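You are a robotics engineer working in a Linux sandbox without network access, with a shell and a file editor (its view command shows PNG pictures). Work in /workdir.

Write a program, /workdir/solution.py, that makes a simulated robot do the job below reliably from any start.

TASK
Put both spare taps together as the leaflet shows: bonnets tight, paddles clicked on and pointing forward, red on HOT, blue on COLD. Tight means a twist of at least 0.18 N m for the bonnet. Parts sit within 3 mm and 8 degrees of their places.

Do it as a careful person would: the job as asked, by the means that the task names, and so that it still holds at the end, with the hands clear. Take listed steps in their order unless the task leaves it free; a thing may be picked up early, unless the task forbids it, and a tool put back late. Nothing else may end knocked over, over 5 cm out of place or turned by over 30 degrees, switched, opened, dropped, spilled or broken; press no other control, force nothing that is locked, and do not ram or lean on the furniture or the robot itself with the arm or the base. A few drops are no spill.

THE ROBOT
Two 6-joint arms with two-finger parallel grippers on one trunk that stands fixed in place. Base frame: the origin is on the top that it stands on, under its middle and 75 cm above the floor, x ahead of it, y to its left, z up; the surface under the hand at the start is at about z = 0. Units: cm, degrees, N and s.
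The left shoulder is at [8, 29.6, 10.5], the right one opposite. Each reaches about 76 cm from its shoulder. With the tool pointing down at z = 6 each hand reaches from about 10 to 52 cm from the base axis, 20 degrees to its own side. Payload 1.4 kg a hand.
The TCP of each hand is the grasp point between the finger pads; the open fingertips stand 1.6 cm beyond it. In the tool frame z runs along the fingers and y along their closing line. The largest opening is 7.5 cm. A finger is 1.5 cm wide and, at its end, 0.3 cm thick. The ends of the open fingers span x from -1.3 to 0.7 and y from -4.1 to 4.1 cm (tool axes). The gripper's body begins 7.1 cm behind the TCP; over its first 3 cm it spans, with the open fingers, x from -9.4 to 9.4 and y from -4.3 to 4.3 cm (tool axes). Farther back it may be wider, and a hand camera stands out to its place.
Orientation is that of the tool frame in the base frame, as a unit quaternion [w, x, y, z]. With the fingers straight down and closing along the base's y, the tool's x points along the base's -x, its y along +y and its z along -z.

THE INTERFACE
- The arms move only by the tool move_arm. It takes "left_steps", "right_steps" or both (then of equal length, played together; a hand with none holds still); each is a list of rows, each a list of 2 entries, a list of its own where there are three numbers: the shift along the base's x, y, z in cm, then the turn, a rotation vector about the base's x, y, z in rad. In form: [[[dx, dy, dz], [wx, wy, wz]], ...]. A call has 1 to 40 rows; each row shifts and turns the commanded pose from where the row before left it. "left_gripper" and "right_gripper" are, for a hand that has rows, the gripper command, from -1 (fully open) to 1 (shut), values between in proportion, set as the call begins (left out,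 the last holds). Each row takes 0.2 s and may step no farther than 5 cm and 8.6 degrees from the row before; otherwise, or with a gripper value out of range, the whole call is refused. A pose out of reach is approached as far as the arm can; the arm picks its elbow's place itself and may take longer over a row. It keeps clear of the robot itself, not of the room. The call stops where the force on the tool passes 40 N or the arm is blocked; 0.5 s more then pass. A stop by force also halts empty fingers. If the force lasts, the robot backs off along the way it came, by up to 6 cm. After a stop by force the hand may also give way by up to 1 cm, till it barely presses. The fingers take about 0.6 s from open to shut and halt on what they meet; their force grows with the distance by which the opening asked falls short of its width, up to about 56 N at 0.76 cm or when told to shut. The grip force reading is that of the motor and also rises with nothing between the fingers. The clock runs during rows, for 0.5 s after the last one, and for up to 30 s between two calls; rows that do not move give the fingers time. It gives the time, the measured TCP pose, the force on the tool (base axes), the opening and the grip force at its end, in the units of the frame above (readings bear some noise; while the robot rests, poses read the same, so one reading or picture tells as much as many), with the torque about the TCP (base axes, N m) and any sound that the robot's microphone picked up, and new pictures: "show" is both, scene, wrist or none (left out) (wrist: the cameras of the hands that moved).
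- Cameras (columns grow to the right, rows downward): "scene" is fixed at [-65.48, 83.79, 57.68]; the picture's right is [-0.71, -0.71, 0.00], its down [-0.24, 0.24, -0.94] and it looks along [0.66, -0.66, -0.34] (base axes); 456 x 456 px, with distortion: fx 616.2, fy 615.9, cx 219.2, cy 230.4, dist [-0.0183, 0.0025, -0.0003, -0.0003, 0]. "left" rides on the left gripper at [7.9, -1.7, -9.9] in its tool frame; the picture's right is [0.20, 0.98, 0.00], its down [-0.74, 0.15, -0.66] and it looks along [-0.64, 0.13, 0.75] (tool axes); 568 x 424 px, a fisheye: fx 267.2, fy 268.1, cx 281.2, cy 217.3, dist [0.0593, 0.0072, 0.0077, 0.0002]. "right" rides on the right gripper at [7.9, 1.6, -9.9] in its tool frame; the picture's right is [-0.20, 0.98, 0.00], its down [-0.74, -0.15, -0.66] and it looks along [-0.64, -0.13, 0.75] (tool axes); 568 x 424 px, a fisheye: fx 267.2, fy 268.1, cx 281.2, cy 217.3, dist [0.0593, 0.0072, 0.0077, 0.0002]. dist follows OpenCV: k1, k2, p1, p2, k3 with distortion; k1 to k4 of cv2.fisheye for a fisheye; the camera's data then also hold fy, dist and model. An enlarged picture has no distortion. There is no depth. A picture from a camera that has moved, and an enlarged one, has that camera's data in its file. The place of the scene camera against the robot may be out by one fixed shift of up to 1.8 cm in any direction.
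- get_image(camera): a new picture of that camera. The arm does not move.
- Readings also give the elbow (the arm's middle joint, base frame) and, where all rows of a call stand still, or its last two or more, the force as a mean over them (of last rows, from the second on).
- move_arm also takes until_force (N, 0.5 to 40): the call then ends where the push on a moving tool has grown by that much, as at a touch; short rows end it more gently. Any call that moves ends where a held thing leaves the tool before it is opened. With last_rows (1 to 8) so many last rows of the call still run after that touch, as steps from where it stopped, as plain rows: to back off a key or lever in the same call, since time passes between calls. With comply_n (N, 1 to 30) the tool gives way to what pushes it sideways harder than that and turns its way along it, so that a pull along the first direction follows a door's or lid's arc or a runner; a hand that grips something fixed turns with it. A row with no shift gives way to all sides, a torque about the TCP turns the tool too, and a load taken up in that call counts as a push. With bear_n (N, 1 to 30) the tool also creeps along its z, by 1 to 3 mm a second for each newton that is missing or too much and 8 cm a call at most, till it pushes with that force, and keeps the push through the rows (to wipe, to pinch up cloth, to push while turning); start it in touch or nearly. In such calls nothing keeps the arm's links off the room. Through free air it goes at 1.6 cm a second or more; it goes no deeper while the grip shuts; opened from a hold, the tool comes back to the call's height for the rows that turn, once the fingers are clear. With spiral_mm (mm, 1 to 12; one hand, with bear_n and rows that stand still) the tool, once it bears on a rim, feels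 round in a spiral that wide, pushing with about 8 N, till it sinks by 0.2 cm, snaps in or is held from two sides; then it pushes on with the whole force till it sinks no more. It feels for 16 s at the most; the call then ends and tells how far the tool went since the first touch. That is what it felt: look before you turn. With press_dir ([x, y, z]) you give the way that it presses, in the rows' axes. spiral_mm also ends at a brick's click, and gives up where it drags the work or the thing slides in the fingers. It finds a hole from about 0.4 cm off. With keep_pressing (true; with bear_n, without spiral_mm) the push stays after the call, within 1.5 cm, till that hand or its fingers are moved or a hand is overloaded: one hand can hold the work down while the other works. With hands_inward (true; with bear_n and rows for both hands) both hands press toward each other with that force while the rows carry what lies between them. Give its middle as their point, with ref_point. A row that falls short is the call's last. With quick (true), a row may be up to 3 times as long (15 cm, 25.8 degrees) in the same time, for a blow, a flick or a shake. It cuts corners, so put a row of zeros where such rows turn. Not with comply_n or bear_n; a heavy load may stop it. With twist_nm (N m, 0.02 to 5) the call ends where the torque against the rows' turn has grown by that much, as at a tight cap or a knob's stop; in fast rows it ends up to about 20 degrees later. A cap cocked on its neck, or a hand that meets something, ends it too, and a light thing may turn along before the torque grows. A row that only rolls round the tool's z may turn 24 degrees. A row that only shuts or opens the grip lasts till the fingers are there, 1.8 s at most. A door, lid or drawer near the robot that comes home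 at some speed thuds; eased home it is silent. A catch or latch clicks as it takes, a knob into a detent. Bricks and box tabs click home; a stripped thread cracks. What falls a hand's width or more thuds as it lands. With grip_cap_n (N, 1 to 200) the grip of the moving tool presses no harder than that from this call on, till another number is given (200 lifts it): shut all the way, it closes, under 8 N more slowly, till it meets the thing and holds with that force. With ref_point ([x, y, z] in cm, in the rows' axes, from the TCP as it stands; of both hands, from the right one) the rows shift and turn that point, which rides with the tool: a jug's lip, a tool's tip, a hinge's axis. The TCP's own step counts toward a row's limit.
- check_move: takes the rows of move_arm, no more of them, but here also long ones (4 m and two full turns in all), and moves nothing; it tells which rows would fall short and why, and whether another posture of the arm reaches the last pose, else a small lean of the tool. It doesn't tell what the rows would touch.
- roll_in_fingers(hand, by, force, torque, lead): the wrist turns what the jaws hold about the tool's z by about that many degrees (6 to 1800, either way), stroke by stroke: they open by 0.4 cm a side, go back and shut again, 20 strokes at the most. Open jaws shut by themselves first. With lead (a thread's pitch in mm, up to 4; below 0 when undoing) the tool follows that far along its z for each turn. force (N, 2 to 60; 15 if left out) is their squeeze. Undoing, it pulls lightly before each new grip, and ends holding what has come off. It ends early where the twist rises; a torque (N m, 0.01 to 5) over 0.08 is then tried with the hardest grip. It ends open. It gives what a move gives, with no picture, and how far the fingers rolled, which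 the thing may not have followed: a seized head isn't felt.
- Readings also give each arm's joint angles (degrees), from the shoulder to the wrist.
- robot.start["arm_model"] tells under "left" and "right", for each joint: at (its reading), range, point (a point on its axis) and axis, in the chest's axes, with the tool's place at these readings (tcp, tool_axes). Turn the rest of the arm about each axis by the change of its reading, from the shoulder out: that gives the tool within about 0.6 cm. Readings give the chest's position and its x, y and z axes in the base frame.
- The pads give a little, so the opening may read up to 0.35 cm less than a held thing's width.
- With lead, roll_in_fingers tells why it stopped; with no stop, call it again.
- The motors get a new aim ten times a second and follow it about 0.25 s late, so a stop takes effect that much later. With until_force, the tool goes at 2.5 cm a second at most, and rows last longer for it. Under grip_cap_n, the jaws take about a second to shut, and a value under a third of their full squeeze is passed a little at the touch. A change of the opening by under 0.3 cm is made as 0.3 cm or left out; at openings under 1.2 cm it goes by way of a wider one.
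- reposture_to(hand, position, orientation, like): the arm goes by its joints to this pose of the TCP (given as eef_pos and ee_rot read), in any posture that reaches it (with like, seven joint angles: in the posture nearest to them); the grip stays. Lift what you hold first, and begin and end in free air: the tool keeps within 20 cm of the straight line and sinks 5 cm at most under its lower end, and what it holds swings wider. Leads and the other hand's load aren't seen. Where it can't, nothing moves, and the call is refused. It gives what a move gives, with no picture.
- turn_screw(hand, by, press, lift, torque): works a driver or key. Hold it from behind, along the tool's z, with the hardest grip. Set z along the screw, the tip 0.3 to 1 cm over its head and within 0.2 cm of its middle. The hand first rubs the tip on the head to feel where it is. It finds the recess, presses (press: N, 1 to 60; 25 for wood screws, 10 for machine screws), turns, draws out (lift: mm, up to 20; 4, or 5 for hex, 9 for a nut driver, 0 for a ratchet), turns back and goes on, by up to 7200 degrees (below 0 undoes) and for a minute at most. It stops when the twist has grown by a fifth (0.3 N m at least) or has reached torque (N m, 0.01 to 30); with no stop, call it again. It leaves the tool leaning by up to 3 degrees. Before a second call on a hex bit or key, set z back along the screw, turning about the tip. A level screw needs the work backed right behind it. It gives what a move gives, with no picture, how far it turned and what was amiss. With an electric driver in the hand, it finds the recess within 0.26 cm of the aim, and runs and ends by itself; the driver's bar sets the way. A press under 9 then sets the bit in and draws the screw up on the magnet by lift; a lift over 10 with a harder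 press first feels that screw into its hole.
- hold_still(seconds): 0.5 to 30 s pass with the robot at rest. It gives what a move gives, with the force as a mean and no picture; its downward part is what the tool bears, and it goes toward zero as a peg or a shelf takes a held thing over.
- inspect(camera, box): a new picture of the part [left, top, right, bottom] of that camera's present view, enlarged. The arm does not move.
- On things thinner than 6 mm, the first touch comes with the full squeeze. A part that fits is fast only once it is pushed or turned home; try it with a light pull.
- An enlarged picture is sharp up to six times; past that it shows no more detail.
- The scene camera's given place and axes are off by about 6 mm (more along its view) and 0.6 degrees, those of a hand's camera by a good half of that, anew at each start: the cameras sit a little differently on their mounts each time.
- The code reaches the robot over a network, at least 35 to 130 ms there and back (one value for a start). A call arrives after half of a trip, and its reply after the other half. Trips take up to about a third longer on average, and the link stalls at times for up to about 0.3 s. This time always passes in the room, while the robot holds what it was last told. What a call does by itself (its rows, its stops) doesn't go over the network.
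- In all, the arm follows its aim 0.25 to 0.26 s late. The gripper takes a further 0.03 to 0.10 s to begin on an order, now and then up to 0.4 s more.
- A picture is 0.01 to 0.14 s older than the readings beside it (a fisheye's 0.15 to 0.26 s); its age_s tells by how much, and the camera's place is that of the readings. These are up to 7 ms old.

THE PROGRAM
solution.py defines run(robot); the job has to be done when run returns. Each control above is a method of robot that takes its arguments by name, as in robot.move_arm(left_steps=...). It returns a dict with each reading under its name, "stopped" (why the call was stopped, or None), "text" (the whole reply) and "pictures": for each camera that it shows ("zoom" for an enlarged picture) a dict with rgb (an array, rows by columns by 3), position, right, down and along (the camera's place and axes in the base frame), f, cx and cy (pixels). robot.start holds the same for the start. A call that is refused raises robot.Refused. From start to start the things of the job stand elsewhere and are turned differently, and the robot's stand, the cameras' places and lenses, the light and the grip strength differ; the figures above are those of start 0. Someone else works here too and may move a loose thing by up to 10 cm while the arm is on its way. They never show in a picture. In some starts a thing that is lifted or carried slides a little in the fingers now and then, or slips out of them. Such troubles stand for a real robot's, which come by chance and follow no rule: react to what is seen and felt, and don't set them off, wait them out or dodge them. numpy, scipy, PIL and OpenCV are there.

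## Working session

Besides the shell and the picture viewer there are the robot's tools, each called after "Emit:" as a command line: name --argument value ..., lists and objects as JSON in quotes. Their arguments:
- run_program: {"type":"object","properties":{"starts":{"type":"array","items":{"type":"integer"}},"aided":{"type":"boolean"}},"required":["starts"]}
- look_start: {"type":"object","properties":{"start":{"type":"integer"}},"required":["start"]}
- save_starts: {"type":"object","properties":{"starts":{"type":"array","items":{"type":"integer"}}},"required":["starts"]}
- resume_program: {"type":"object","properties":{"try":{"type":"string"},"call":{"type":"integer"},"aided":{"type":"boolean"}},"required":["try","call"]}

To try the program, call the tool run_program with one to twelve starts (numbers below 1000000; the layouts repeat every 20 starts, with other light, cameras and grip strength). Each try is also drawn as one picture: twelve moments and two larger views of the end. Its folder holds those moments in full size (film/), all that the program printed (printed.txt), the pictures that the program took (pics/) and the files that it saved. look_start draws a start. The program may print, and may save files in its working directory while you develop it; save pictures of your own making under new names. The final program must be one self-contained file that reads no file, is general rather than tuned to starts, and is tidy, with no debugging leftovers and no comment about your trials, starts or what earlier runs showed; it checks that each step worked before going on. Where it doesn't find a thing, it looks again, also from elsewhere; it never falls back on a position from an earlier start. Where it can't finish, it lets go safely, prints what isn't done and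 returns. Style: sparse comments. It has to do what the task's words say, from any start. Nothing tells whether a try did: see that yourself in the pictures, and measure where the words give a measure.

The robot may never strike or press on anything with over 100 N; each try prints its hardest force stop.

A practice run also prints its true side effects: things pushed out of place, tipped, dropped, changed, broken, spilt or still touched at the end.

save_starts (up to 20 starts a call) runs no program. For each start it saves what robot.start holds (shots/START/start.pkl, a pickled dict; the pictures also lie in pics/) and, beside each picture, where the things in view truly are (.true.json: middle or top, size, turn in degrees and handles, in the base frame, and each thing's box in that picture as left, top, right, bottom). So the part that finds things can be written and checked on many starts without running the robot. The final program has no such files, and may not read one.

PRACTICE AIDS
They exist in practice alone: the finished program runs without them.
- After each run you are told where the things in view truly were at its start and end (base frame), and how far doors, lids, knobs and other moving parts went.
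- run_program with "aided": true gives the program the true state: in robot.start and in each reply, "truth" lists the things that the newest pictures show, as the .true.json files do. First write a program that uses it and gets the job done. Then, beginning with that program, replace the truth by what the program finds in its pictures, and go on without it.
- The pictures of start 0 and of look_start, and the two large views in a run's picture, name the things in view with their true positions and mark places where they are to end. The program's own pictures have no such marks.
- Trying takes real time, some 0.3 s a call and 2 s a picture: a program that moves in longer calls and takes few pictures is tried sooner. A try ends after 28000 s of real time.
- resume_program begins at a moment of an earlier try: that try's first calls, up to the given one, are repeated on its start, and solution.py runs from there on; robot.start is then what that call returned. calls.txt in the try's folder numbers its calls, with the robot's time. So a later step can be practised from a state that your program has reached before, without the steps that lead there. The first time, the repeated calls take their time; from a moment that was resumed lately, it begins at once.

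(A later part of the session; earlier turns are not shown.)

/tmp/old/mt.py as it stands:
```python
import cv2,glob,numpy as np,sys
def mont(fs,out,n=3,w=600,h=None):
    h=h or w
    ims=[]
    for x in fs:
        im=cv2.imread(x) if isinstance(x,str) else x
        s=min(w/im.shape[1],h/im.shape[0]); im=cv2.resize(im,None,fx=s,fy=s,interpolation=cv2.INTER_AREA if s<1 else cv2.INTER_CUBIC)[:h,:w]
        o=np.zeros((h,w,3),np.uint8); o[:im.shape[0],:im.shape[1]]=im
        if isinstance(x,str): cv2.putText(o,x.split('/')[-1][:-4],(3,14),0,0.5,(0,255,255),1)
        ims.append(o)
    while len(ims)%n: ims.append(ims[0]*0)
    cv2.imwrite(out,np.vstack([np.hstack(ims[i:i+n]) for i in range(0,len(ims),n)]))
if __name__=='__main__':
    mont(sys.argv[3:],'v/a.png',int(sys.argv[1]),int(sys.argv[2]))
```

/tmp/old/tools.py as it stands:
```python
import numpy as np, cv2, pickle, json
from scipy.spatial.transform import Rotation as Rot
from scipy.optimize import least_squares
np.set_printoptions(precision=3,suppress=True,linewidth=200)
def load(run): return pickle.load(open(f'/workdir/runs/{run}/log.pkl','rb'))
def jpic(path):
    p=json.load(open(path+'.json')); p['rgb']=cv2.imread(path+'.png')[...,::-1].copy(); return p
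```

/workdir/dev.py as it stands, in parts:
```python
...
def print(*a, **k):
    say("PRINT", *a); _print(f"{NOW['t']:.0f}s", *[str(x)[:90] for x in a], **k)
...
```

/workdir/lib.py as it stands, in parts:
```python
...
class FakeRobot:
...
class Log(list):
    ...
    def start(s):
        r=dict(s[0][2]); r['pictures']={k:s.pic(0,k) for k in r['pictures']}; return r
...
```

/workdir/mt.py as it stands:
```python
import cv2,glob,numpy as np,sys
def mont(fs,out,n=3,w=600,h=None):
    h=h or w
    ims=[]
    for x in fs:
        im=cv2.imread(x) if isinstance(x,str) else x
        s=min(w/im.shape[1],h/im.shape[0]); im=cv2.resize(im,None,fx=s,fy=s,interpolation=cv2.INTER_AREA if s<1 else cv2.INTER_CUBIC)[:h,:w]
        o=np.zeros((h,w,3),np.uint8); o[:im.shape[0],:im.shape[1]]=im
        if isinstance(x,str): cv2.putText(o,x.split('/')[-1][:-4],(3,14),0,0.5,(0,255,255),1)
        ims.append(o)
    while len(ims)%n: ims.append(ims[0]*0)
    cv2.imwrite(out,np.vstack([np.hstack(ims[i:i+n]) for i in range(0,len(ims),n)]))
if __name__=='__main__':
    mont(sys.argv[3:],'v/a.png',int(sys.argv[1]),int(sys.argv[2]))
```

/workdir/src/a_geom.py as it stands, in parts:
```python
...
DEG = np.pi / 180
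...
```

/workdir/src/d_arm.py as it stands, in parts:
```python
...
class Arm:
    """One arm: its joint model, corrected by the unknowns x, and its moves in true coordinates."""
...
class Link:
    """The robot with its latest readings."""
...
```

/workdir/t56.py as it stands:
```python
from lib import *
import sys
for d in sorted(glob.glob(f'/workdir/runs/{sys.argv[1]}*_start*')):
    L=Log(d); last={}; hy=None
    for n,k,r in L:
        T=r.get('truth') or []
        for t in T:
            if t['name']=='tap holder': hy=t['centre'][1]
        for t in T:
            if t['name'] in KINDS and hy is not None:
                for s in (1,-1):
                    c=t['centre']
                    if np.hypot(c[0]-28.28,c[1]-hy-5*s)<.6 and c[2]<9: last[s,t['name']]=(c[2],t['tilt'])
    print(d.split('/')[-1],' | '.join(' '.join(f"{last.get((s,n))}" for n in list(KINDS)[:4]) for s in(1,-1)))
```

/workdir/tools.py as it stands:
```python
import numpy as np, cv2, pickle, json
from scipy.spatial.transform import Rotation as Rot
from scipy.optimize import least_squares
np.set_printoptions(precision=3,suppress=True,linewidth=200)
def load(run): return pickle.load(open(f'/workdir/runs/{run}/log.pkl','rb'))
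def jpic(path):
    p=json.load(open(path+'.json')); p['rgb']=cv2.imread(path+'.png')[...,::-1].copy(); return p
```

```bash
cd /workdir; timeout 300 python3 t56.py 027 | cut -c1-200; grep -n -B9 -A9 "fell short" runs/027_start293/trace.txt | cut -c1-190 | head -50; echo; grep -n -B6 -A8 "no clear way" runs/027_start296/trace.txt | cut -c1-190
```

```text
027_start280 (5.7, 0) (7.7, 0) (7.6, 0) (7.3, 0) | (5.7, 0) (7.7, 0) (7.6, 0) (7.3, 0)
027_start281 (5.7, 0) (7.7, 0) (7.6, 0) (7.3, 0) | (5.7, 0) (7.7, 0) (7.6, 0) (7.3, 0)
027_start282 (5.7, 0) (7.7, 0) (7.6, 0) (7.3, 0) | (5.7, 0) (7.7, 0) (7.6, 0) (7.3, 0)
027_start284 (5.7, 0) (7.7, 0) (7.6, 0) (7.3, 0) | (5.7, 0) (7.7, 0) (7.6, 0) (7.3, 0)
027_start286 (5.7, 0) (7.7, 0) (7.6, 0) (7.3, 0) | (5.7, 0) (7.7, 0) (7.6, 0) (7.3, 0)
027_start288 (5.7, 0) (7.7, 0) (7.6, 0) (7.3, 0) | (5.7, 0) (7.7, 0) (7.6, 0) (7.3, 0)
027_start291 (5.7, 0) (7.7, 0) (7.6, 0) (7.3, 0) | (5.7, 0) (7.7, 0) (7.6, 0) (7.3, 0)
027_start292 (5.7, 0) (7.7, 0) (7.6, 0) (7.3, 0) | (5.7, 0) (7.7, 0) (7.6, 0) (7.3, 0)
027_start293 (5.7, 0) (7.7, 0) (7.6, 0) (7.3, 0) | (5.7, 0) (7.7, 0) (7.6, 0) (7.3, 0)
027_start294 (5.7, 0) (7.7, 0) (7.6, 0) (7.3, 0) | (5.7, 0) (7.7, 0) (7.6, 0) (7.3, 0)
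027_start296 (5.7, 1) (7.7, 1) (7.6, 1) (7.3, 0) | (5.7, 0) (7.7, 0) (7.6, 0) (7.3, 0)
027_start299 (5.7, 0) (7.7, 0) (7.6, 0) (7.3, 0) | (5.7, 0) (7.7, 0) (7.6, 0) (7.3, 0)
224-[274 c274 445s]   bonnet 274 COLD moved [0.04 0.15 0.04] height 6.10
225-[276 c276 450s]   close 3.31 20.70 F [-0.6, 0.4, 0.3]
226-[277 c277 455s]   stop/heard: stopped in row 17 (right hand): the torque grew by the amount asked; t None
227-[280 c280 459s]   bonnet 280 COLD moved [-0.71  1.01  0.17] height 6.02
228-[282 c282 463s]   close 3.31 42.00 F [-0.3, 1.4, 0.6]
229-[284 c284 474s]   stop/heard: stopped in row 15 (right hand): the torque grew by the amount asked; t None
230-[285 c285 475s]   stop/heard: stopped in row 3 (right hand): the torque grew by the amount asked; th None
231-[287 c287 478s] ==== insist fit ['bonnet']
232-[287 c287 478s]  choose right cost 2.5 G [32.93  7.49  2.95] yaw 69 pitch -0  bonnet [32.93  7.49  1.77] lean 0 yaw 0 sc 0.85
233:[288 c288 483s] PRINT the right arm fell short; trying again
234-[288 c288 483s]  recover
235-[289 c289 484s]  choose left cost 3.4 G [32.83  7.63  2.94] yaw -55 pitch 15  bonnet [32.93  7.49  1.77] lean 0 yaw 0 sc 0.85
236:[291 c291 487s] PRINT the right arm fell short; trying again
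237-[291 c291 487s]  recover
238-[292 c292 487s]  choose right cost 3.3 G [32.93  7.49  2.95] yaw 114 pitch -0  bonnet [32.93  7.49  1.77] lean 0 yaw 0 sc 0.85
239:[293 c293 491s] PRINT the right arm fell short; trying again
240-[293 c293 491s]  recover
241-[294 c294 492s]  choose left cost 3.5 G [32.87  7.65  2.94] yaw -70 pitch 15  bonnet [32.93  7.49  1.77] lean 0 yaw 0 sc 0.85
242-[297 c297 506s]   board 297 left True 0.94 159 moved mm/deg [-0.11  1.41 -1.85] [-0.13 -0.11  0.03]
243-[298 c298 506s]   sight 298 bonnet 0.90
244-[298 c298 506s]   relocate 298 bonnet [32.86  7.53  1.84] lean 0 yaw 0 sc 0.90 [-0.68  0.44  0.77]
245-[299 c299 506s]   relocate 299 bonnet [32.88  7.53  1.85] lean 0 yaw 0 sc 0.89 [0.1  0.01 0.12]
246-[299 c299 506s]  choose left cost 4.0 G [32.72  7.6   3.03] yaw -25 pitch 15  bonnet [32.88  7.53  1.85] lean 0 yaw 0 sc 0.90
247-[301 c301 510s]   board 301 left True 0.84 134 moved mm/deg [-0.74  1.02 -1.07] [ 0.21 -0.25 -0.06]
248-[303 c303 512s]   relocate 303 bonnet [32.84  7.5   1.85] lean 0 yaw 0 sc 0.81 [-0.38 -0.32 -0.06]

156-[194 c194 252s]   lower left 0.16 z 9.54 F [-0.2, -0.1, 0.5]
157-[195 c195 252s]   held 195 True 0.48 open 1.16 mid [-0.16 -0.    1.34] moved [-0.26 -0.07  0.05] [-0.07 -9.01 -0.04]
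158-[198 c198 256s]   tap 198 COLD moved [-0.35 -0.19 -0.06] part None lean None
159-[198 c198 256s]   on_tap 198 (array([-0.04, -0.03,  7.2 ]), 0.63, 'lean', 0, 'yaw', -0.0)
160-[198 c198 256s] ==== insist fit ['spring']
161-[198 c198 256s]  choose left cost 4.3 G [35.13 28.53  2.64] yaw -78 pitch -15  spring [35.09 28.7   1.21] lean 0 yaw 0 sc 0.62
162:[199 c199 262s] PRINT the left arm finds no clear way; trying again
163-[199 c199 262s]  recover
164-[199 c199 262s]  choose left cost 4.7 G [35.08 28.52  2.64] yaw -93 pitch -15  spring [35.09 28.7   1.21] lean 0 yaw 0 sc 0.62
165-[202 c202 272s]   board 202 left True 0.84 108 moved mm/deg [-0.89  0.79 -0.11] [-0.08 -0.32  0.01]
166-[203 c203 272s]   sight 203 spring 0.62
167-[203 c203 272s]   relocate 203 spring [35.08 28.62  1.2 ] lean 0 yaw 0 sc 0.62 [-0.08 -0.75 -0.14]
168-[204 c204 272s]   relocate 204 spring [35.1  28.61  1.17] lean 0 yaw 0 sc 0.66 [ 0.15 -0.1  -0.29]
169-[204 c204 272s]  choose left cost 4.7 G [35.09 28.44  2.59] yaw -93 pitch -15  spring [35.1  28.61  1.17] lean 0 yaw 0 sc 0.62
170-[206 c206 275s]   relocate 206 spring [35.01 28.54  1.14] lean 0 yaw 0 sc 0.66 [-0.9  -0.7  -0.26]
```

```bash
cd /workdir && cat > t73.py <<'E'
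from lib import *
np.set_printoptions(precision=2,suppress=True,linewidth=200)
L=Log('027_start293')
for i in range(285,297):
    n,k,r=L[i]
    if n!='move_arm': print(i,n,r.get('text','')[:200]); continue
    rows=k.get('right_steps') or k.get('left_steps'); a='right' if 'right_steps' in k else 'left'
    print(i,a,len(rows),np.sum([x[0] for x in rows],0),np.sum([x[1] for x in rows],0)/DEG,r[a+'_eef_pos'],r[a+'_joint angles'],r['time_s'],r['stopped'],'|',r['text'][:330].split('time_s')[0])
E
python3 t73.py
```

```text
285 right 19 [ 0.25 -0.26  0.25] [  1.51   3.45 -44.88] [28.17, -11.8, 9.34] [33.1, 6.0, 0.0, 105.2, 63.2, 87.6, 33.7] 475.3 stopped in row 3 (right hand): the torque grew by the amount asked; the commanded pose is now the measured one | 
286 right 4 [0 0 0] [0. 0. 0.] [28.2, -11.8, 9.33] [33.1, 6.0, 0.0, 105.2, 63.0, 87.5, 33.5] 476.9 None | 
287 right 4 [-0.02 -0.01  3.51] [ 0. -0. -0.] [28.15, -11.83, 12.77] [33.1, 5.6, 0.0, 97.8, 71.0, 87.5, 33.3] 478.4 None | 
288 right 18 [ 4.03 19.98 -5.2 ] [-5.66 -7.5  64.78] [33.66, 10.38, 7.6] [55.5, 56.4, 0.0, 31.4, 80.3, 87.4, -9.3] 483.1 None | 
289 right 1 [-0.   -0.01 -0.  ] [ 0.  0. -0.] [33.52, 10.23, 7.48] [55.6, 56.4, 0.0, 31.6, 80.7, 87.4, -9.3] 484.0 None | 
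290 check_move right hand would fall short: row 3 (row 3: joint 4 at its end (1 is at the shoulder); short by 2.9 cm and 1.0 degrees; another posture of the arm reaches the last pose)
291 right 36 [ -7.81 -49.18   7.42] [ -5.64   4.57 -90.98] [32.44, 8.7, 10.5] [55.6, 50.3, 0.0, 36.1, 82.2, 87.4, -9.4] 486.6 None | 
292 right 1 [-0.03 -0.04  0.89] [-0.02  0.02  0.  ] [32.4, 8.63, 10.72] [55.6, 49.8, 0.0, 36.3, 82.3, 87.4, -9.4] 487.4 None | 
293 right 14 [-0.23 -0.61 -2.01] [-5.98 -3.44 44.71] [30.61, 5.82, 8.76] [60.2, 44.7, 0.0, 51.0, 82.9, 90.6, -49.8] 491.3 None | 
294 right 1 [-0.02 -0.04  1.2 ] [-0.01  0.01  0.  ] [30.96, 6.39, 10.13] [60.2, 44.8, 0.0, 47.5, 84.1, 90.6, -49.8] 492.1 None | 
295 right 32 [ -5.25 -45.34   4.77] [   4.71    2.77 -135.9 ] [25.41, -39.64, 14.79] [-28.4, -4.3, 0.0, 103.2, 78.9, 86.6, -2.8] 499.5 None | 
296 left 25 [  7.19 -30.32  -7.01] [  1.56 -16.38 -91.9 ] [32.83, 7.5, 7.95] [39.2, 13.4, 0.0, 99.2, 53.6, 81.2, -27.8] 505.6 None | 
```

```bash
cd /workdir && cat > t73.py <<'E'
from lib import *
np.set_printoptions(precision=2,suppress=True,linewidth=200)
L=Log('027_start293')
for i in (288,291,293):
    n,k,r=L[i]
    print(i,[l for l in r['text'].split('\n') if 'left_' not in l and 'truth' not in l][:14], [x for x in r if x not in L[287][2]])
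    p=np.array(L[i-1-(i==291)][2]['right_eef_pos']); print(np.round(p+np.cumsum([x[0] for x in k['right_steps']],0),1).tolist()); print(np.round(np.cumsum([x[1] for x in k['right_steps']],0)[:,2]/DEG).tolist())
a=Arm(Link(FakeRobot(L.start())),'right'); print(a.range/DEG)
E
python3 t73.py
```

```text
288 ['time_s: 483.1', 'right_eef_pos: [33.66, 10.38, 7.6]', 'right_ee_rot: [0.086, -0.535, 0.838, 0.061]', 'right_contact_force: [-1.6, -3.1, -0.3]', 'right_mean force: [-1.72, -2.75, -1.49]', 'right_wrist_torque: [0.23, -0.12, -0.05]', 'right_opening: 4.43', 'right_finger_force: 0.0', 'right_joint angles: [55.5, 56.4, 0.0, 31.4, 80.3, 87.4, -9.3]', 'right_elbow: [19.61, -10.19, 25.1]', "right joints allow a turn about the tool's z of: [130.0, -110.0]", 'chest position: [-0.0, 0.0, 10.51]', 'chest axes: [[1.0, 0.0, 0.0], [0.0, 1.0, 0.0], [0.0, 0.0, 1.0]]'] ['left_mean force', 'right_mean force']
[[28.1, -11.8, 13.8], [28.1, -11.8, 14.7], [28.0, -11.8, 14.7], [27.6, -11.5, 14.7], [27.1, -11.1, 14.8], [26.7, -10.3, 14.8], [26.6, -9.2, 14.8], [26.8, -7.6, 14.9], [27.4, -5.4, 14.9], [28.3, -2.8, 14.9], [29.4, 0.2, 15.0], [30.4, 3.1, 15.1], [31.4, 5.7, 11.9], [32.0, 7.5, 8.7], [32.2, 8.2, 7.6], [32.2, 8.2, 7.6], [32.2, 8.2, 7.6], [32.2, 8.2, 7.6]]
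[-0.0, -0.0, 1.0, 4.0, 9.0, 15.0, 21.0, 29.0, 36.0, 43.0, 50.0, 56.0, 61.0, 64.0, 65.0, 65.0, 65.0, 65.0]
291 ['time_s: 486.6', 'right_eef_pos: [32.44, 8.7, 10.5]', 'right_ee_rot: [0.083, -0.537, 0.838, 0.06]', 'right_contact_force: [-0.1, 2.2, -1.0]', 'right_wrist_torque: [0.24, -0.11, 0.02]', 'right_opening: 4.43', 'right_finger_force: 0.0', 'right_joint angles: [55.6, 50.3, 0.0, 36.1, 82.2, 87.4, -9.4]', 'right_elbow: [18.61, -11.59, 27.4]', 'right hand out of reach, approached as far as the arm can: row 4 (row 4: joint 4 at its end (1 is at the shoulder); short by 2.7 cm and 1.0 degrees)', "right joints allow a turn about the tool's z of: [130.0, -110.0]", 'chest position: [-0.0, 0.0, 10.51]', 'chest axes: [[1.0, 0.0, 0.0], [0.0, 1.0, 0.0], [0.0, 0.0, 1.0]]'] ['right hand out of reach, approached as far as the arm can']
[[33.5, 10.2, 7.5], [33.2, 9.9, 8.3], [32.5, 8.8, 10.6], [31.4, 7.3, 12.6], [29.9, 5.4, 14.6], [28.3, 3.2, 15.0], [26.5, 0.8, 14.9], [24.6, -1.7, 14.7], [22.7, -4.2, 14.6], [20.9, -6.6, 14.5], [19.3, -8.8, 14.5], [17.8, -10.7, 14.4], [16.7, -12.2, 14.4], [16.0, -13.1, 14.4], [15.7, -13.5, 14.4], [15.9, -13.6, 14.4], [16.5, -14.0, 14.4], [17.4, -14.7, 14.4], [18.5, -15.6, 14.4], [19.7, -16.9, 14.4], [21.0, -18.4, 14.4], [22.2, -20.2, 14.4], [23.3, -22.2, 14.4], [24.1, -24.4, 14.4], [24.7, -26.6, 14.4], [25.1, -28.9, 14.4], [25.2, -31.0, 14.4], [25.1, -33.0, 14.4], [24.8, -34.8, 14.4], [24.5, -36.2, 14.4], [24.2, -37.3, 14.6], [24.0, -37.9, 14.8], [23.9, -38.2, 14.9], [25.7, -38.9, 14.9], [25.7, -38.9, 14.9], [25.7, -38.9, 14.9]]
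[-0.0, -0.0, -0.0, -0.0, -0.0, -0.0, -0.0, -0.0, -0.0, -0.0, -0.0, -0.0, -0.0, -0.0, -0.0, -1.0, -3.0, -7.0, -12.0, -17.0, -24.0, -31.0, -38.0, -46.0, -53.0, -60.0, -67.0, -74.0, -80.0, -84.0, -88.0, -90.0, -91.0, -91.0, -91.0, -91.0]
293 ['time_s: 491.3', 'right_eef_pos: [30.61, 5.82, 8.76]', 'right_ee_rot: [-0.013, 0.819, -0.574, 0.004]', 'right_contact_force: [0.0, 2.1, 0.7]', 'right_mean force: [1.3, 1.96, 0.64]', 'right_wrist_torque: [0.02, 0.01, -0.04]', 'right_opening: 4.43', 'right_finger_force: 0.1', 'right_joint angles: [60.2, 44.7, 0.0, 51.0, 82.9, 90.6, -49.8]', 'right_elbow: [16.2, -12.22, 29.29]', "right joints allow a turn about the tool's z of: [170.0, -60.0]", 'chest position: [-0.0, 0.0, 10.51]', 'chest axes: [[1.0, 0.0, 0.0], [0.0, 1.0, 0.0], [0.0, 0.0, 1.0]]'] ['left_mean force', 'right_mean force']
[[32.4, 8.6, 10.7], [32.4, 8.6, 10.7], [32.4, 8.6, 10.5], [32.3, 8.5, 10.3], [32.3, 8.4, 10.0], [32.3, 8.3, 9.7], [32.2, 8.2, 9.4], [32.2, 8.1, 9.1], [32.2, 8.1, 8.9], [32.2, 8.0, 8.8], [32.2, 8.0, 8.7], [32.2, 8.0, 8.7], [32.2, 8.0, 8.7], [32.2, 8.0, 8.7]]
[-0.0, 1.0, 5.0, 10.0, 16.0, 22.0, 29.0, 35.0, 40.0, 43.0, 45.0, 45.0, 45.0, 45.0]
[[-148.  173.]
 [ -88.  118.]
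 [   2.  175.]
 [ -88.   88.]
 [   2.  178.]
 [-118.  118.]]
```

```bash
cd /workdir && wc -l src/*.py && ls runs | tail -15 && cat build.py && grep -n "def strain" -A32 src/g_plan.py
```

```text
   149 src/a_geom.py
   170 src/b_shapes.py
   221 src/c_vision.py
   353 src/d_arm.py
   207 src/e_scene.py
   234 src/f_find.py
   257 src/g_plan.py
   502 src/h_job.py
  2093 total
025_start277
025_start278
026_start270
027_start280
027_start281
027_start282
027_start284
027_start286
027_start288
027_start291
027_start292
027_start293
027_start294
027_start296
027_start299
import sys,glob
s=''.join(open(f).read() for f in sorted(glob.glob('/workdir/src/[a-z]_*.py')))
if len(sys.argv)>1:
    s+=open('/workdir/dev.py').read()
    if sys.argv[1]!='dev': s+='\n'+open(sys.argv[1]).read()
    s+='\n_run = run\ndef run(robot): dev_run(_run, robot)\n'
compile(s,'solution.py','exec'); open('/workdir/solution.py','w').write(s); print(s.count('\n'),'lines')
129:    def strain(self, arm, G):
130-        """How far a pose lies from the arm's comfort; infinite out of reach. After setbacks, chance varies the choice."""
131-        p = G[:3, 3] - arm.base
132-        radius, roll = np.hypot(*p[:2]), abs(wrap(yaw_of(G) - heading(p)))
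133-        if radius > 56 or not arm.reaches(G):
134-            return np.inf
135-        stretch = max(radius - 32, 20 - radius, 0) / 8
136-        return 0.5 * roll + 3 * max(roll - 100 * DEG, 0) + stretch + self.whim * self.dice.random()
137-
138-    def tip_height(self, G):
139-        tips = apply(G, np.vstack([FINGERTIP + [0, y * self.kind.gape / 2, 0] for y in (1, -1)]))
140-        return (tips[:, 2] - self.scene.floor(tips)).min()
141-
142-    def off_floor(self, G):
143-        return shifted(G, np.clip(0.15 - self.tip_height(G), 0, 0.55) * UP)
144-
145-    def squeeze(self, arm, G, rise=LOW_HOVER):
146-        """How tight the straight way down to a pose is; infinite where it is barred or out of reach."""
147-        room = self.tip_height(G) + 0.6
148-        if room < 0.66 or not arm.reaches(shifted(G, rise * UP)):
149-            return np.inf
150-        for up in (0, rise / 2, rise):
151-            room = min(room, self.scene.room(arm, shifted(G, up * UP), self.points, self.fingers))
152-            if room < self.least:
153-                return np.inf
154-        return 5 * max(0.65 - room, 0)
155-
156-    def cheapest(self, options, price, more=0.05):
157-        """The best Step that price makes of the options. Each begins with its cost so far; more is sure to be added."""
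158-        best = None
159-        for cost, *option in sorted(options, key=lambda option: option[0]):
160-            if cost >= (best.cost - more if best else np.inf):
161-                break
```

```bash
cd /workdir && cat src/d_arm.py
```

```text
# ---------------------------------------------------------------- arms

JOINTS = [0, 1, 3, 4, 5, 6]
UPPER, FORE, WRIST, STRAIGHT = 26.41, 25.22, (-4.4, 0, -16.63), 13.74 * DEG
# An arm's unknowns: joint offsets, their slopes, sag at shoulder and elbow, the camera's mount,
# a shift in the base's axes, one in the tool's, and a nudge of the tool that holds only near one posture.
ARM_DOUBT = np.r_[np.full(6, 2.0 * DEG), np.full(6, 0.007), 0.1 * DEG, 0.3 * DEG,
                  0.4, 0.4, 0.6, np.full(3, 0.4 * DEG), np.full(3, 3.0), 0.2, 0.05, 0.05,
                  np.full(3, 0.1), np.full(3, 0.3 * DEG)]
MOUNT, LOCAL = np.s_[14:20], np.s_[26:32]


def tool_turn(yaw, pitch=0.0):
    """Fingers down, their backs toward yaw; a positive pitch lowers the camera's side."""
    return turn(yaw * UP) @ turn([0, -pitch, 0]) @ DOWN


def yaw_of(T):
    return wrap(heading(T[:3, 1]) - np.pi / 2)


def pitch_of(T):
    fingers = T[:3, 2] @ tool_turn(yaw_of(T))
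    return np.arctan2(-fingers[0], fingers[2])


class Arm:
    """One arm: its joint model, corrected by the unknowns x, and its moves in true coordinates."""

    def __init__(self, link, name):
        self.link, self.name, self.side = link, name, SIDE[name]
        model, chest = link.last["arm_model"][name], np.array(link.last["chest position"])
        self.at = np.array(model["at"])[JOINTS] * DEG
        self.range = np.array(model["range"])[JOINTS] * DEG
        self.points = np.array(model["point"])[JOINTS] + chest
        self.axes = unit(np.array(model["axis"])[JOINTS])
        self.tool = pose(turn(rotvec(np.array(model["tool_axes"]).T)), model["tcp"] + chest)
        self.base = self.points[0] * [1, 1, 0]
        along = unit([-0.6435, 0.1315 * self.side, 0.754])
        down = unit(np.cross(along, [0.2003 * self.side, 0.9797, 0]))
        self.drawn_mount = pose(np.array([np.cross(down, along), down, along]).T, (7.9, -1.645 * self.side, -9.95))
        self.lens = link.last["pictures"][name]
        self.x = np.zeros(len(ARM_DOUBT))
        self.x[13] = 0.3 * DEG
        self.held = None  # a Thing, in the tool's axes
        self.shut = False

    def chain(self, q):
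        T, axes, points = np.eye(4), [], []
        for a, p, d in zip(self.axes, self.points, q - self.at):
            axes.append(T[:3, :3] @ a)
            points.append(T[:3, :3] @ p + T[:3, 3])
            R = turn(a * d)
            T = T @ pose(R, p - R @ p)
        return T @ self.tool, np.array(axes), np.array(points)

    def true_joints(self, q, x):
        T, axes, points = self.chain(q)
        masses = np.array([1.2, 1.0, 0.5, 0.8])
        middles = np.array([points[1:3].mean(0), points[2:4].mean(0), points[4], apply(T, (0, 0, -10))])
        load = [masses[j - 1:] @ np.cross(middles[j - 1:] - points[j], -0.0981 * UP) @ axes[j] for j in (1, 2)]
        sag = np.r_[0, x[12] * (load[0] - 5), x[13] * (load[1] - 4.5), 0, 0, 0]
        return q + x[:6] + x[6:12] * (q - [0.5, 0.2, 1.6, 1.2, 1.57, 0.3]) + sag

    def true_pose(self, q, read, x=None):
        x = self.x if x is None else x
        T = self.chain(self.true_joints(q, x))[0] @ inv(self.chain(q)[0]) @ read
        return nudged(shifted(T, x[20:23] + T[:3, :3] @ x[23:26]), x[LOCAL])

    def mount(self, x=None):
        return nudged(self.drawn_mount, (self.x if x is None else x)[MOUNT])

    def angles(self, T):
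        """The joint angles of the drawn arm for a pose; beyond its reach, the elbow is straight."""
        wrist = apply(T, WRIST) - self.base
        swing = heading(wrist)
        R = turn(-swing * UP) @ T[:3, :3]
        pitch, aside = np.arctan2(-R[0, 2], -R[2, 2]), np.arcsin(np.clip(R[1, 2], -1, 1))
        roll = heading((turn([0, pitch, 0]) @ turn([aside, 0, 0])).T @ -R[:, 0])
        r = np.hypot(*wrist[:2]) + 7.4 * np.sin(pitch) - 2.0
        z = wrist[2] + 7.4 * np.cos(pitch) - self.points[1, 2]
        bend = (r * r + z * z - UPPER ** 2 - FORE ** 2) / (2 * UPPER * FORE)
        elbow = np.arccos(np.clip(bend, -1, 1))
        shoulder = np.arctan2(r, z) - np.arctan2(FORE * np.sin(elbow), UPPER + FORE * np.cos(elbow))
        elbow += STRAIGHT
        return np.array([-self.side * swing, shoulder, elbow, pitch - shoulder - elbow + np.pi,
                         np.pi / 2 + self.side * aside, self.side * roll])

    def within(self, q, margin):
        return bool(np.all((q > self.range[:, 0] + margin) & (q < self.range[:, 1] - margin)))

    def reaches(self, T, margin=2.5 * DEG):
        q = self.angles(shifted(T, -self.x[20:23]))
        return q[2] > STRAIGHT + 14 * DEG and self.within(q - self.x[:6], margin)

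    def solve(self, T):
        """The joint readings at which the tool truly stands at T."""
        T = nudged(T, -self.x[LOCAL])
        wanted = self.angles(shifted(T, -self.x[20:23] - T[:3, :3] @ self.x[23:26]))
        q = wanted - self.x[:6]
        for _ in range(3):
            q = q + wanted - self.angles(self.chain(self.true_joints(q, self.x))[0])
        if wanted[2] < STRAIGHT + 3 * DEG or not self.within(q, -DEG):
            raise Trouble(f"the {self.name} arm cannot reach {np.round(T[:3, 3], 1)}")
        return q

    def reading(self, key):
        return self.link.last[f"{self.name}_{key}"]

    @property
    def joints(self):
        return np.array(self.reading("joint angles"))[JOINTS] * DEG

    @property
    def read_pose(self):
        return pose(Rotation.from_quat(np.roll(self.reading("ee_rot"), -1)).as_matrix(), self.reading("eef_pos"))

    @property
    def pose(self):
        return self.true_pose(self.joints, self.read_pose)

    @property
    def opening(self):
        return self.reading("opening")

    def command(self, T):
        """The pose to ask for so that the tool truly stands at T."""
        return self.chain(self.solve(T))[0]

    def steps(self, commands):
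        pairs = zip([self.read_pose] + commands, commands)
        return [(b[:3, 3] - a[:3, 3], rotvec(b[:3, :3] @ a[:3, :3].T)) for a, b in pairs]

    def rows(self, path):
        rows = []
        for shift, spin in self.steps([self.command(T) for T in path]):
            n = int(max(norm(shift) / 4.5, norm(spin) / (8.3 * DEG))) + 1
            rows += [[(shift / n).tolist(), (spin / n).tolist()]] * n
        return rows

    def spares_itself(self, path):
        """Asks the robot whether a path, and the room round its end, is clear of its own body."""
        if min(self.polar(T)[1] for T in path) > 20:
            return True
        end = shifted(path[-1], -self.x[20:23])
        inward = unit((self.base - end[:3, 3]) * [1, 1, 0])
        around = [shifted(end, 0.7 * (inward + s * np.cross(UP, inward))) for s in (1, -1)]
        commands = [self.command(T) for T in path[::-1][::len(path) // 30 + 1][::-1]] + around
        rows = [[shift.tolist(), spin.tolist()] for shift, spin in self.steps(commands)]
        return "body" not in self.link.call("check_move", **{f"{self.name}_steps": rows})["text"]

    def play(self, rows, opening=None, rest=0, **options):
        rows = rows + [[[0, 0, 0], [0, 0, 0]]] * rest
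        if opening is not None:
            self.shut = opening == 0
            options[f"{self.name}_gripper"] = float(np.clip(1 - opening / 3.75, -1, 1))
        for i in range(0, len(rows), 40):
            reply = self.link.call("move_arm", **{f"{self.name}_steps": rows[i:i + 40]}, **options)
            if reply["stopped"]:
                break
        return reply

    def line(self, goal):
        return between(self.pose, goal)

    def polar(self, T):
        """A pose as swing, radius and height about the arm's base, yaw against the swing, and lean."""
        p = T[:3, 3] - self.base
        lean = rotvec(T[:3, :3] @ tool_turn(yaw_of(T)).T) @ turn(yaw_of(T) * UP)
        return np.r_[heading(p), np.hypot(*p[:2]), p[2], wrap(yaw_of(T) - heading(p)), lean]

    def unpolar(self, c):
        R = turn((c[0] + c[3]) * UP) @ turn(c[4:]) @ DOWN
        return pose(R, self.base + [c[1] * np.cos(c[0]), c[1] * np.sin(c[0]), c[2]])

    def arc(self, start, goal):
        a, b = self.polar(start), self.polar(goal)
        d = b - a
        span = np.hypot(norm(d[1:3]), d[0] * max(a[1], b[1]))
        n = int(max(span / 2.2, (abs(d[0] + d[3]) + norm(d[4:])) / (5.2 * DEG))) + 1
        return [self.unpolar(a + d * t * t * (3 - 2 * t)) for t in np.arange(1, n + 1) / n]

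    def move(self, path, rest=1, **options):
        reply = self.play(self.rows(path), rest=rest, **options)
        if reply["stopped"]:
            if "asked" not in reply["stopped"]:
                raise Trouble(reply["stopped"].split(";")[0])
        elif "bear_n" not in options and norm(self.pose[:3, 3] - path[-1][:3, 3]) > 2.0:
            raise Trouble(f"the {self.name} arm fell short")
        return reply

    def settle(self, goal, within=0.07):
        """Steps toward a pose till the fingertips rest there."""
        for _ in range(2):
            miss = gap(goal, self.pose)
            if norm(miss[:2]) < within and abs(miss[2]) < 2 * within and norm(miss[3:]) < 0.8 * DEG:
                break
            self.move(self.line(goal))

    def lower(self, path, force=4, enough=0.45):
        """Follows a path downward till something lastingly resists. Gives the height left to go."""
        for attempt in range(3):
            z = self.pose[2, 3]
            reply = self.move([T for T in path[:-1] if T[2, 3] < z] + path[-1:], rest=0, until_force=force)
            left = self.pose[2, 3] - path[-1][2, 3]
            if not reply["stopped"] or left < enough or (attempt and z - self.pose[2, 3] < 0.15):
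                break
        return left

    def close(self, force):
        self.play([], opening=0, rest=8, grip_cap_n=force)

    def open(self, opening):
        self.play([], opening=opening, rest=4)
        self.held = None

    def grips(self, kind):
        return 0.62 * kind.width - 0.1 < self.opening < kind.gape - 0.5

    def view(self, picture):
        return View(picture, self.pose @ self.mount(), placed(self.pose, hand_solids(self.opening)))

    @property
    def load(self):
        return placed(self.pose, self.held.solids) if self.held else []

    def look(self):
        return self.view(self.link.call("get_image", camera=self.name)["pictures"][self.name])

    def enlarge(self, frame):
        return self.view(self.link.call("inspect", camera=self.name, box=frame)["pictures"]["zoom"])

    def zoom(self, point, radius):
        """An enlarged view of what lies within a radius of a point."""
        wide = self.view(self.lens)
        half = min(max(44.0, radius * wide.scale(point)), 110.0)
        u, v = np.clip(wide.project(point), half, wide.size - half)
        return self.enlarge([int(u - half), int(v - half), int(u + half), int(v + half)])

    def eye_load(self):
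        return self.zoom(apply(self.pose, self.held.middle), self.held.kind.radius + 0.9)


class Link:
    """The robot with its latest readings."""

    def __init__(self, robot):
        self.robot, self.last = robot, dict(robot.start)
        self.snapped = False  # whether a paddle has been heard to snap on and not to pop off again

    def call(self, name, **arguments):
        try:
            reply = getattr(self.robot, name)(**arguments)
        except self.robot.Refused as refusal:
            raise Trouble(f"{name} was refused: {refusal}") from None
        if name != "check_move":
            self.last.update(reply)
        heard = str(reply.get("heard"))
        if "snap" in heard or "pop" in heard:
            self.snapped = "pop" not in heard
        return reply


class Calibration:
    """A Kalman filter over both arms' unknowns and the board's place (x, y, yaw)."""

    def __init__(self, arms):
        self.arms = arms
        self.place = np.zeros(3)
        self.P = np.diag(np.r_[ARM_DOUBT, ARM_DOUBT, 3.0, 3.0, 0.2] ** 2)
        for arm in arms:
            self.trust_fingertips(arm)

    @property
    def board(self):
        return pose(turn(self.place[2] * UP), (*self.place[:2], 0))

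    def fix_board(self):
        """From now on the board stays where it is reckoned to be, and the arms' unknowns take up the rest."""
        self.P = self.P - self.P[:, -3:] @ np.linalg.solve(self.P[-3:, -3:], self.P[-3:])

    def forget_nudge(self, arm):
        local = self.span(arm)[LOCAL]
        arm.x[LOCAL] = self.P[local] = self.P[:, local] = 0
        self.P[local, local] = ARM_DOUBT[LOCAL] ** 2

    def span(self, arm):
        n = len(ARM_DOUBT)
        return np.r_[np.arange(n) + n * self.arms.index(arm), np.arange(3) + 2 * n]

    def linearize(self, arm, model):
        x = np.r_[arm.x, self.place]
        T = model(x)
        H = np.zeros((6, len(self.P)))
        H[:, self.span(arm)] = np.array([gap(T, model(x + d * 1e-5)) for d in np.eye(len(x))]).T / 1e-5
        return T, H

    def update(self, H, miss, info, slack=(0,) * 6):
        info = np.linalg.solve(np.eye(6) + info * np.square(slack), info)
        gain = self.P @ H.T @ np.linalg.solve(np.eye(6) + info @ H @ self.P @ H.T, info)
        step = gain @ miss
        self.P = self.P - gain @ H @ self.P
        self.P = (self.P + self.P.T) / 2
        for arm in self.arms:
            arm.x = arm.x + step[self.span(arm)[:-3]]
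        self.place = self.place + step[-3:]

    def trust_fingertips(self, arm):
        """In the middle of an arm's reach its fingertips lie near where they are read."""
        q = arm.solve(arm.unpolar(np.r_[-arm.side * 15 * DEG, 25, 5, 0, 0, 0, 0]))
        read = arm.chain(q)[0]
        T, H = self.linearize(arm, lambda x: arm.true_pose(q, read, x[:-3]))
        self.update(H, gap(T, read), np.diag([8.0, 8.0, 8.0, 0, 0, 0]))

    def see_fingers(self, arm, views):
        """Finds the camera's mount from the outline of the open fingers."""
        _, H = self.linearize(arm, lambda x: inv(arm.mount(x[:-3])))
        shape, T = finger_outline(arm.opening), np.eye(4)
        for view in views:
            view.T, view.blocks = arm.mount(), []
        wide, *close = views
        tries = [shifted(T, d * unit(-wide.eye)) for d in (-0.8, -0.4, 0, 0.4, 0.8)]
        (shift, _), T = max(((wide.slide(shape, t, 24), t) for t in tries), key=lambda pair: pair[0][1])
        aim = wide.ray(wide.project(T[:3, 3]) + shift)
        T = pose(p=wide.eye + aim * norm(T[:3, 3] - wide.eye))
        spread = ARM_DOUBT[MOUNT] * [2, 2, 2, 1, 1, 1]
        T, info = fit([wide], shape, T, spread, (8, 5, 3, 2), prior=np.eye(4))
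        if close:
            T, info = fit(close, shape, T, spread, (12, 8, 5, 4), prior=np.eye(4))
        support = min(view.support(shape, T, sigma=1.5) for view in close or [wide])
        if support > 0.4:
            self.update(H, gap(np.eye(4), T), info, np.r_[np.full(3, 0.01), np.full(3, 0.3 * DEG)])
        return support

    def see_board(self, arm, view, shape, blocks=(), guess=None):
        """Fits the board's landmarks in a wide view and learns from them. Tells whether they fitted."""
        q, read = arm.joints, arm.read_pose

        def model(x):
            board = pose(turn(x[-1] * UP), (x[-3], x[-2], 0))
            return inv(arm.true_pose(q, read, x[:-3]) @ arm.mount(x[:-3])) @ board

        expected, H = self.linearize(arm, model)
        expected = view.T @ expected
        start = expected if guess is None else guess
        T, info = fit([view], shape, start, 4 * H @ self.P @ H.T, (12, 10, 8, 6, 4, 3, 2, 2), blocks, expected)
        agreement = view.agreement(shape, T, blocks)
        if len(agreement) < 25 or agreement.mean() < 0.55:
            return False
        self.update(H, gap(expected, T), info)
        view.T = arm.pose @ arm.mount()
        return True
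```

```bash
cd /workdir && mkdir -p old/src_027 && cp src/*.py old/src_027/ && python3 build.py && grep -nE "truth|open\(['\"]|pickle|print\(" solution.py && head -20 solution.py
```

```text
2093 lines
2061:                print(f"{trouble}; trying again")
2092:            print(f"giving up: {trouble}")
2093:    print("not done: " + ", ".join(job.undone()) if job.undone() else "both taps are put together")
"""Puts the two spare taps together: cups, stems, springs, bonnets, paddles. Units: cm, N, rad."""
import collections
import functools
import itertools

import cv2
import numpy as np
from scipy.spatial import ConvexHull, cKDTree
from scipy.spatial.transform import Rotation

DEG = np.pi / 180
UP = np.array([0.0, 0.0, 1.0])
DOWN = np.diag([-1.0, 1.0, -1.0])
SIDE = {"left": 1, "right": -1}


class Trouble(Exception):
    """A step did not work; it may be tried again."""
```

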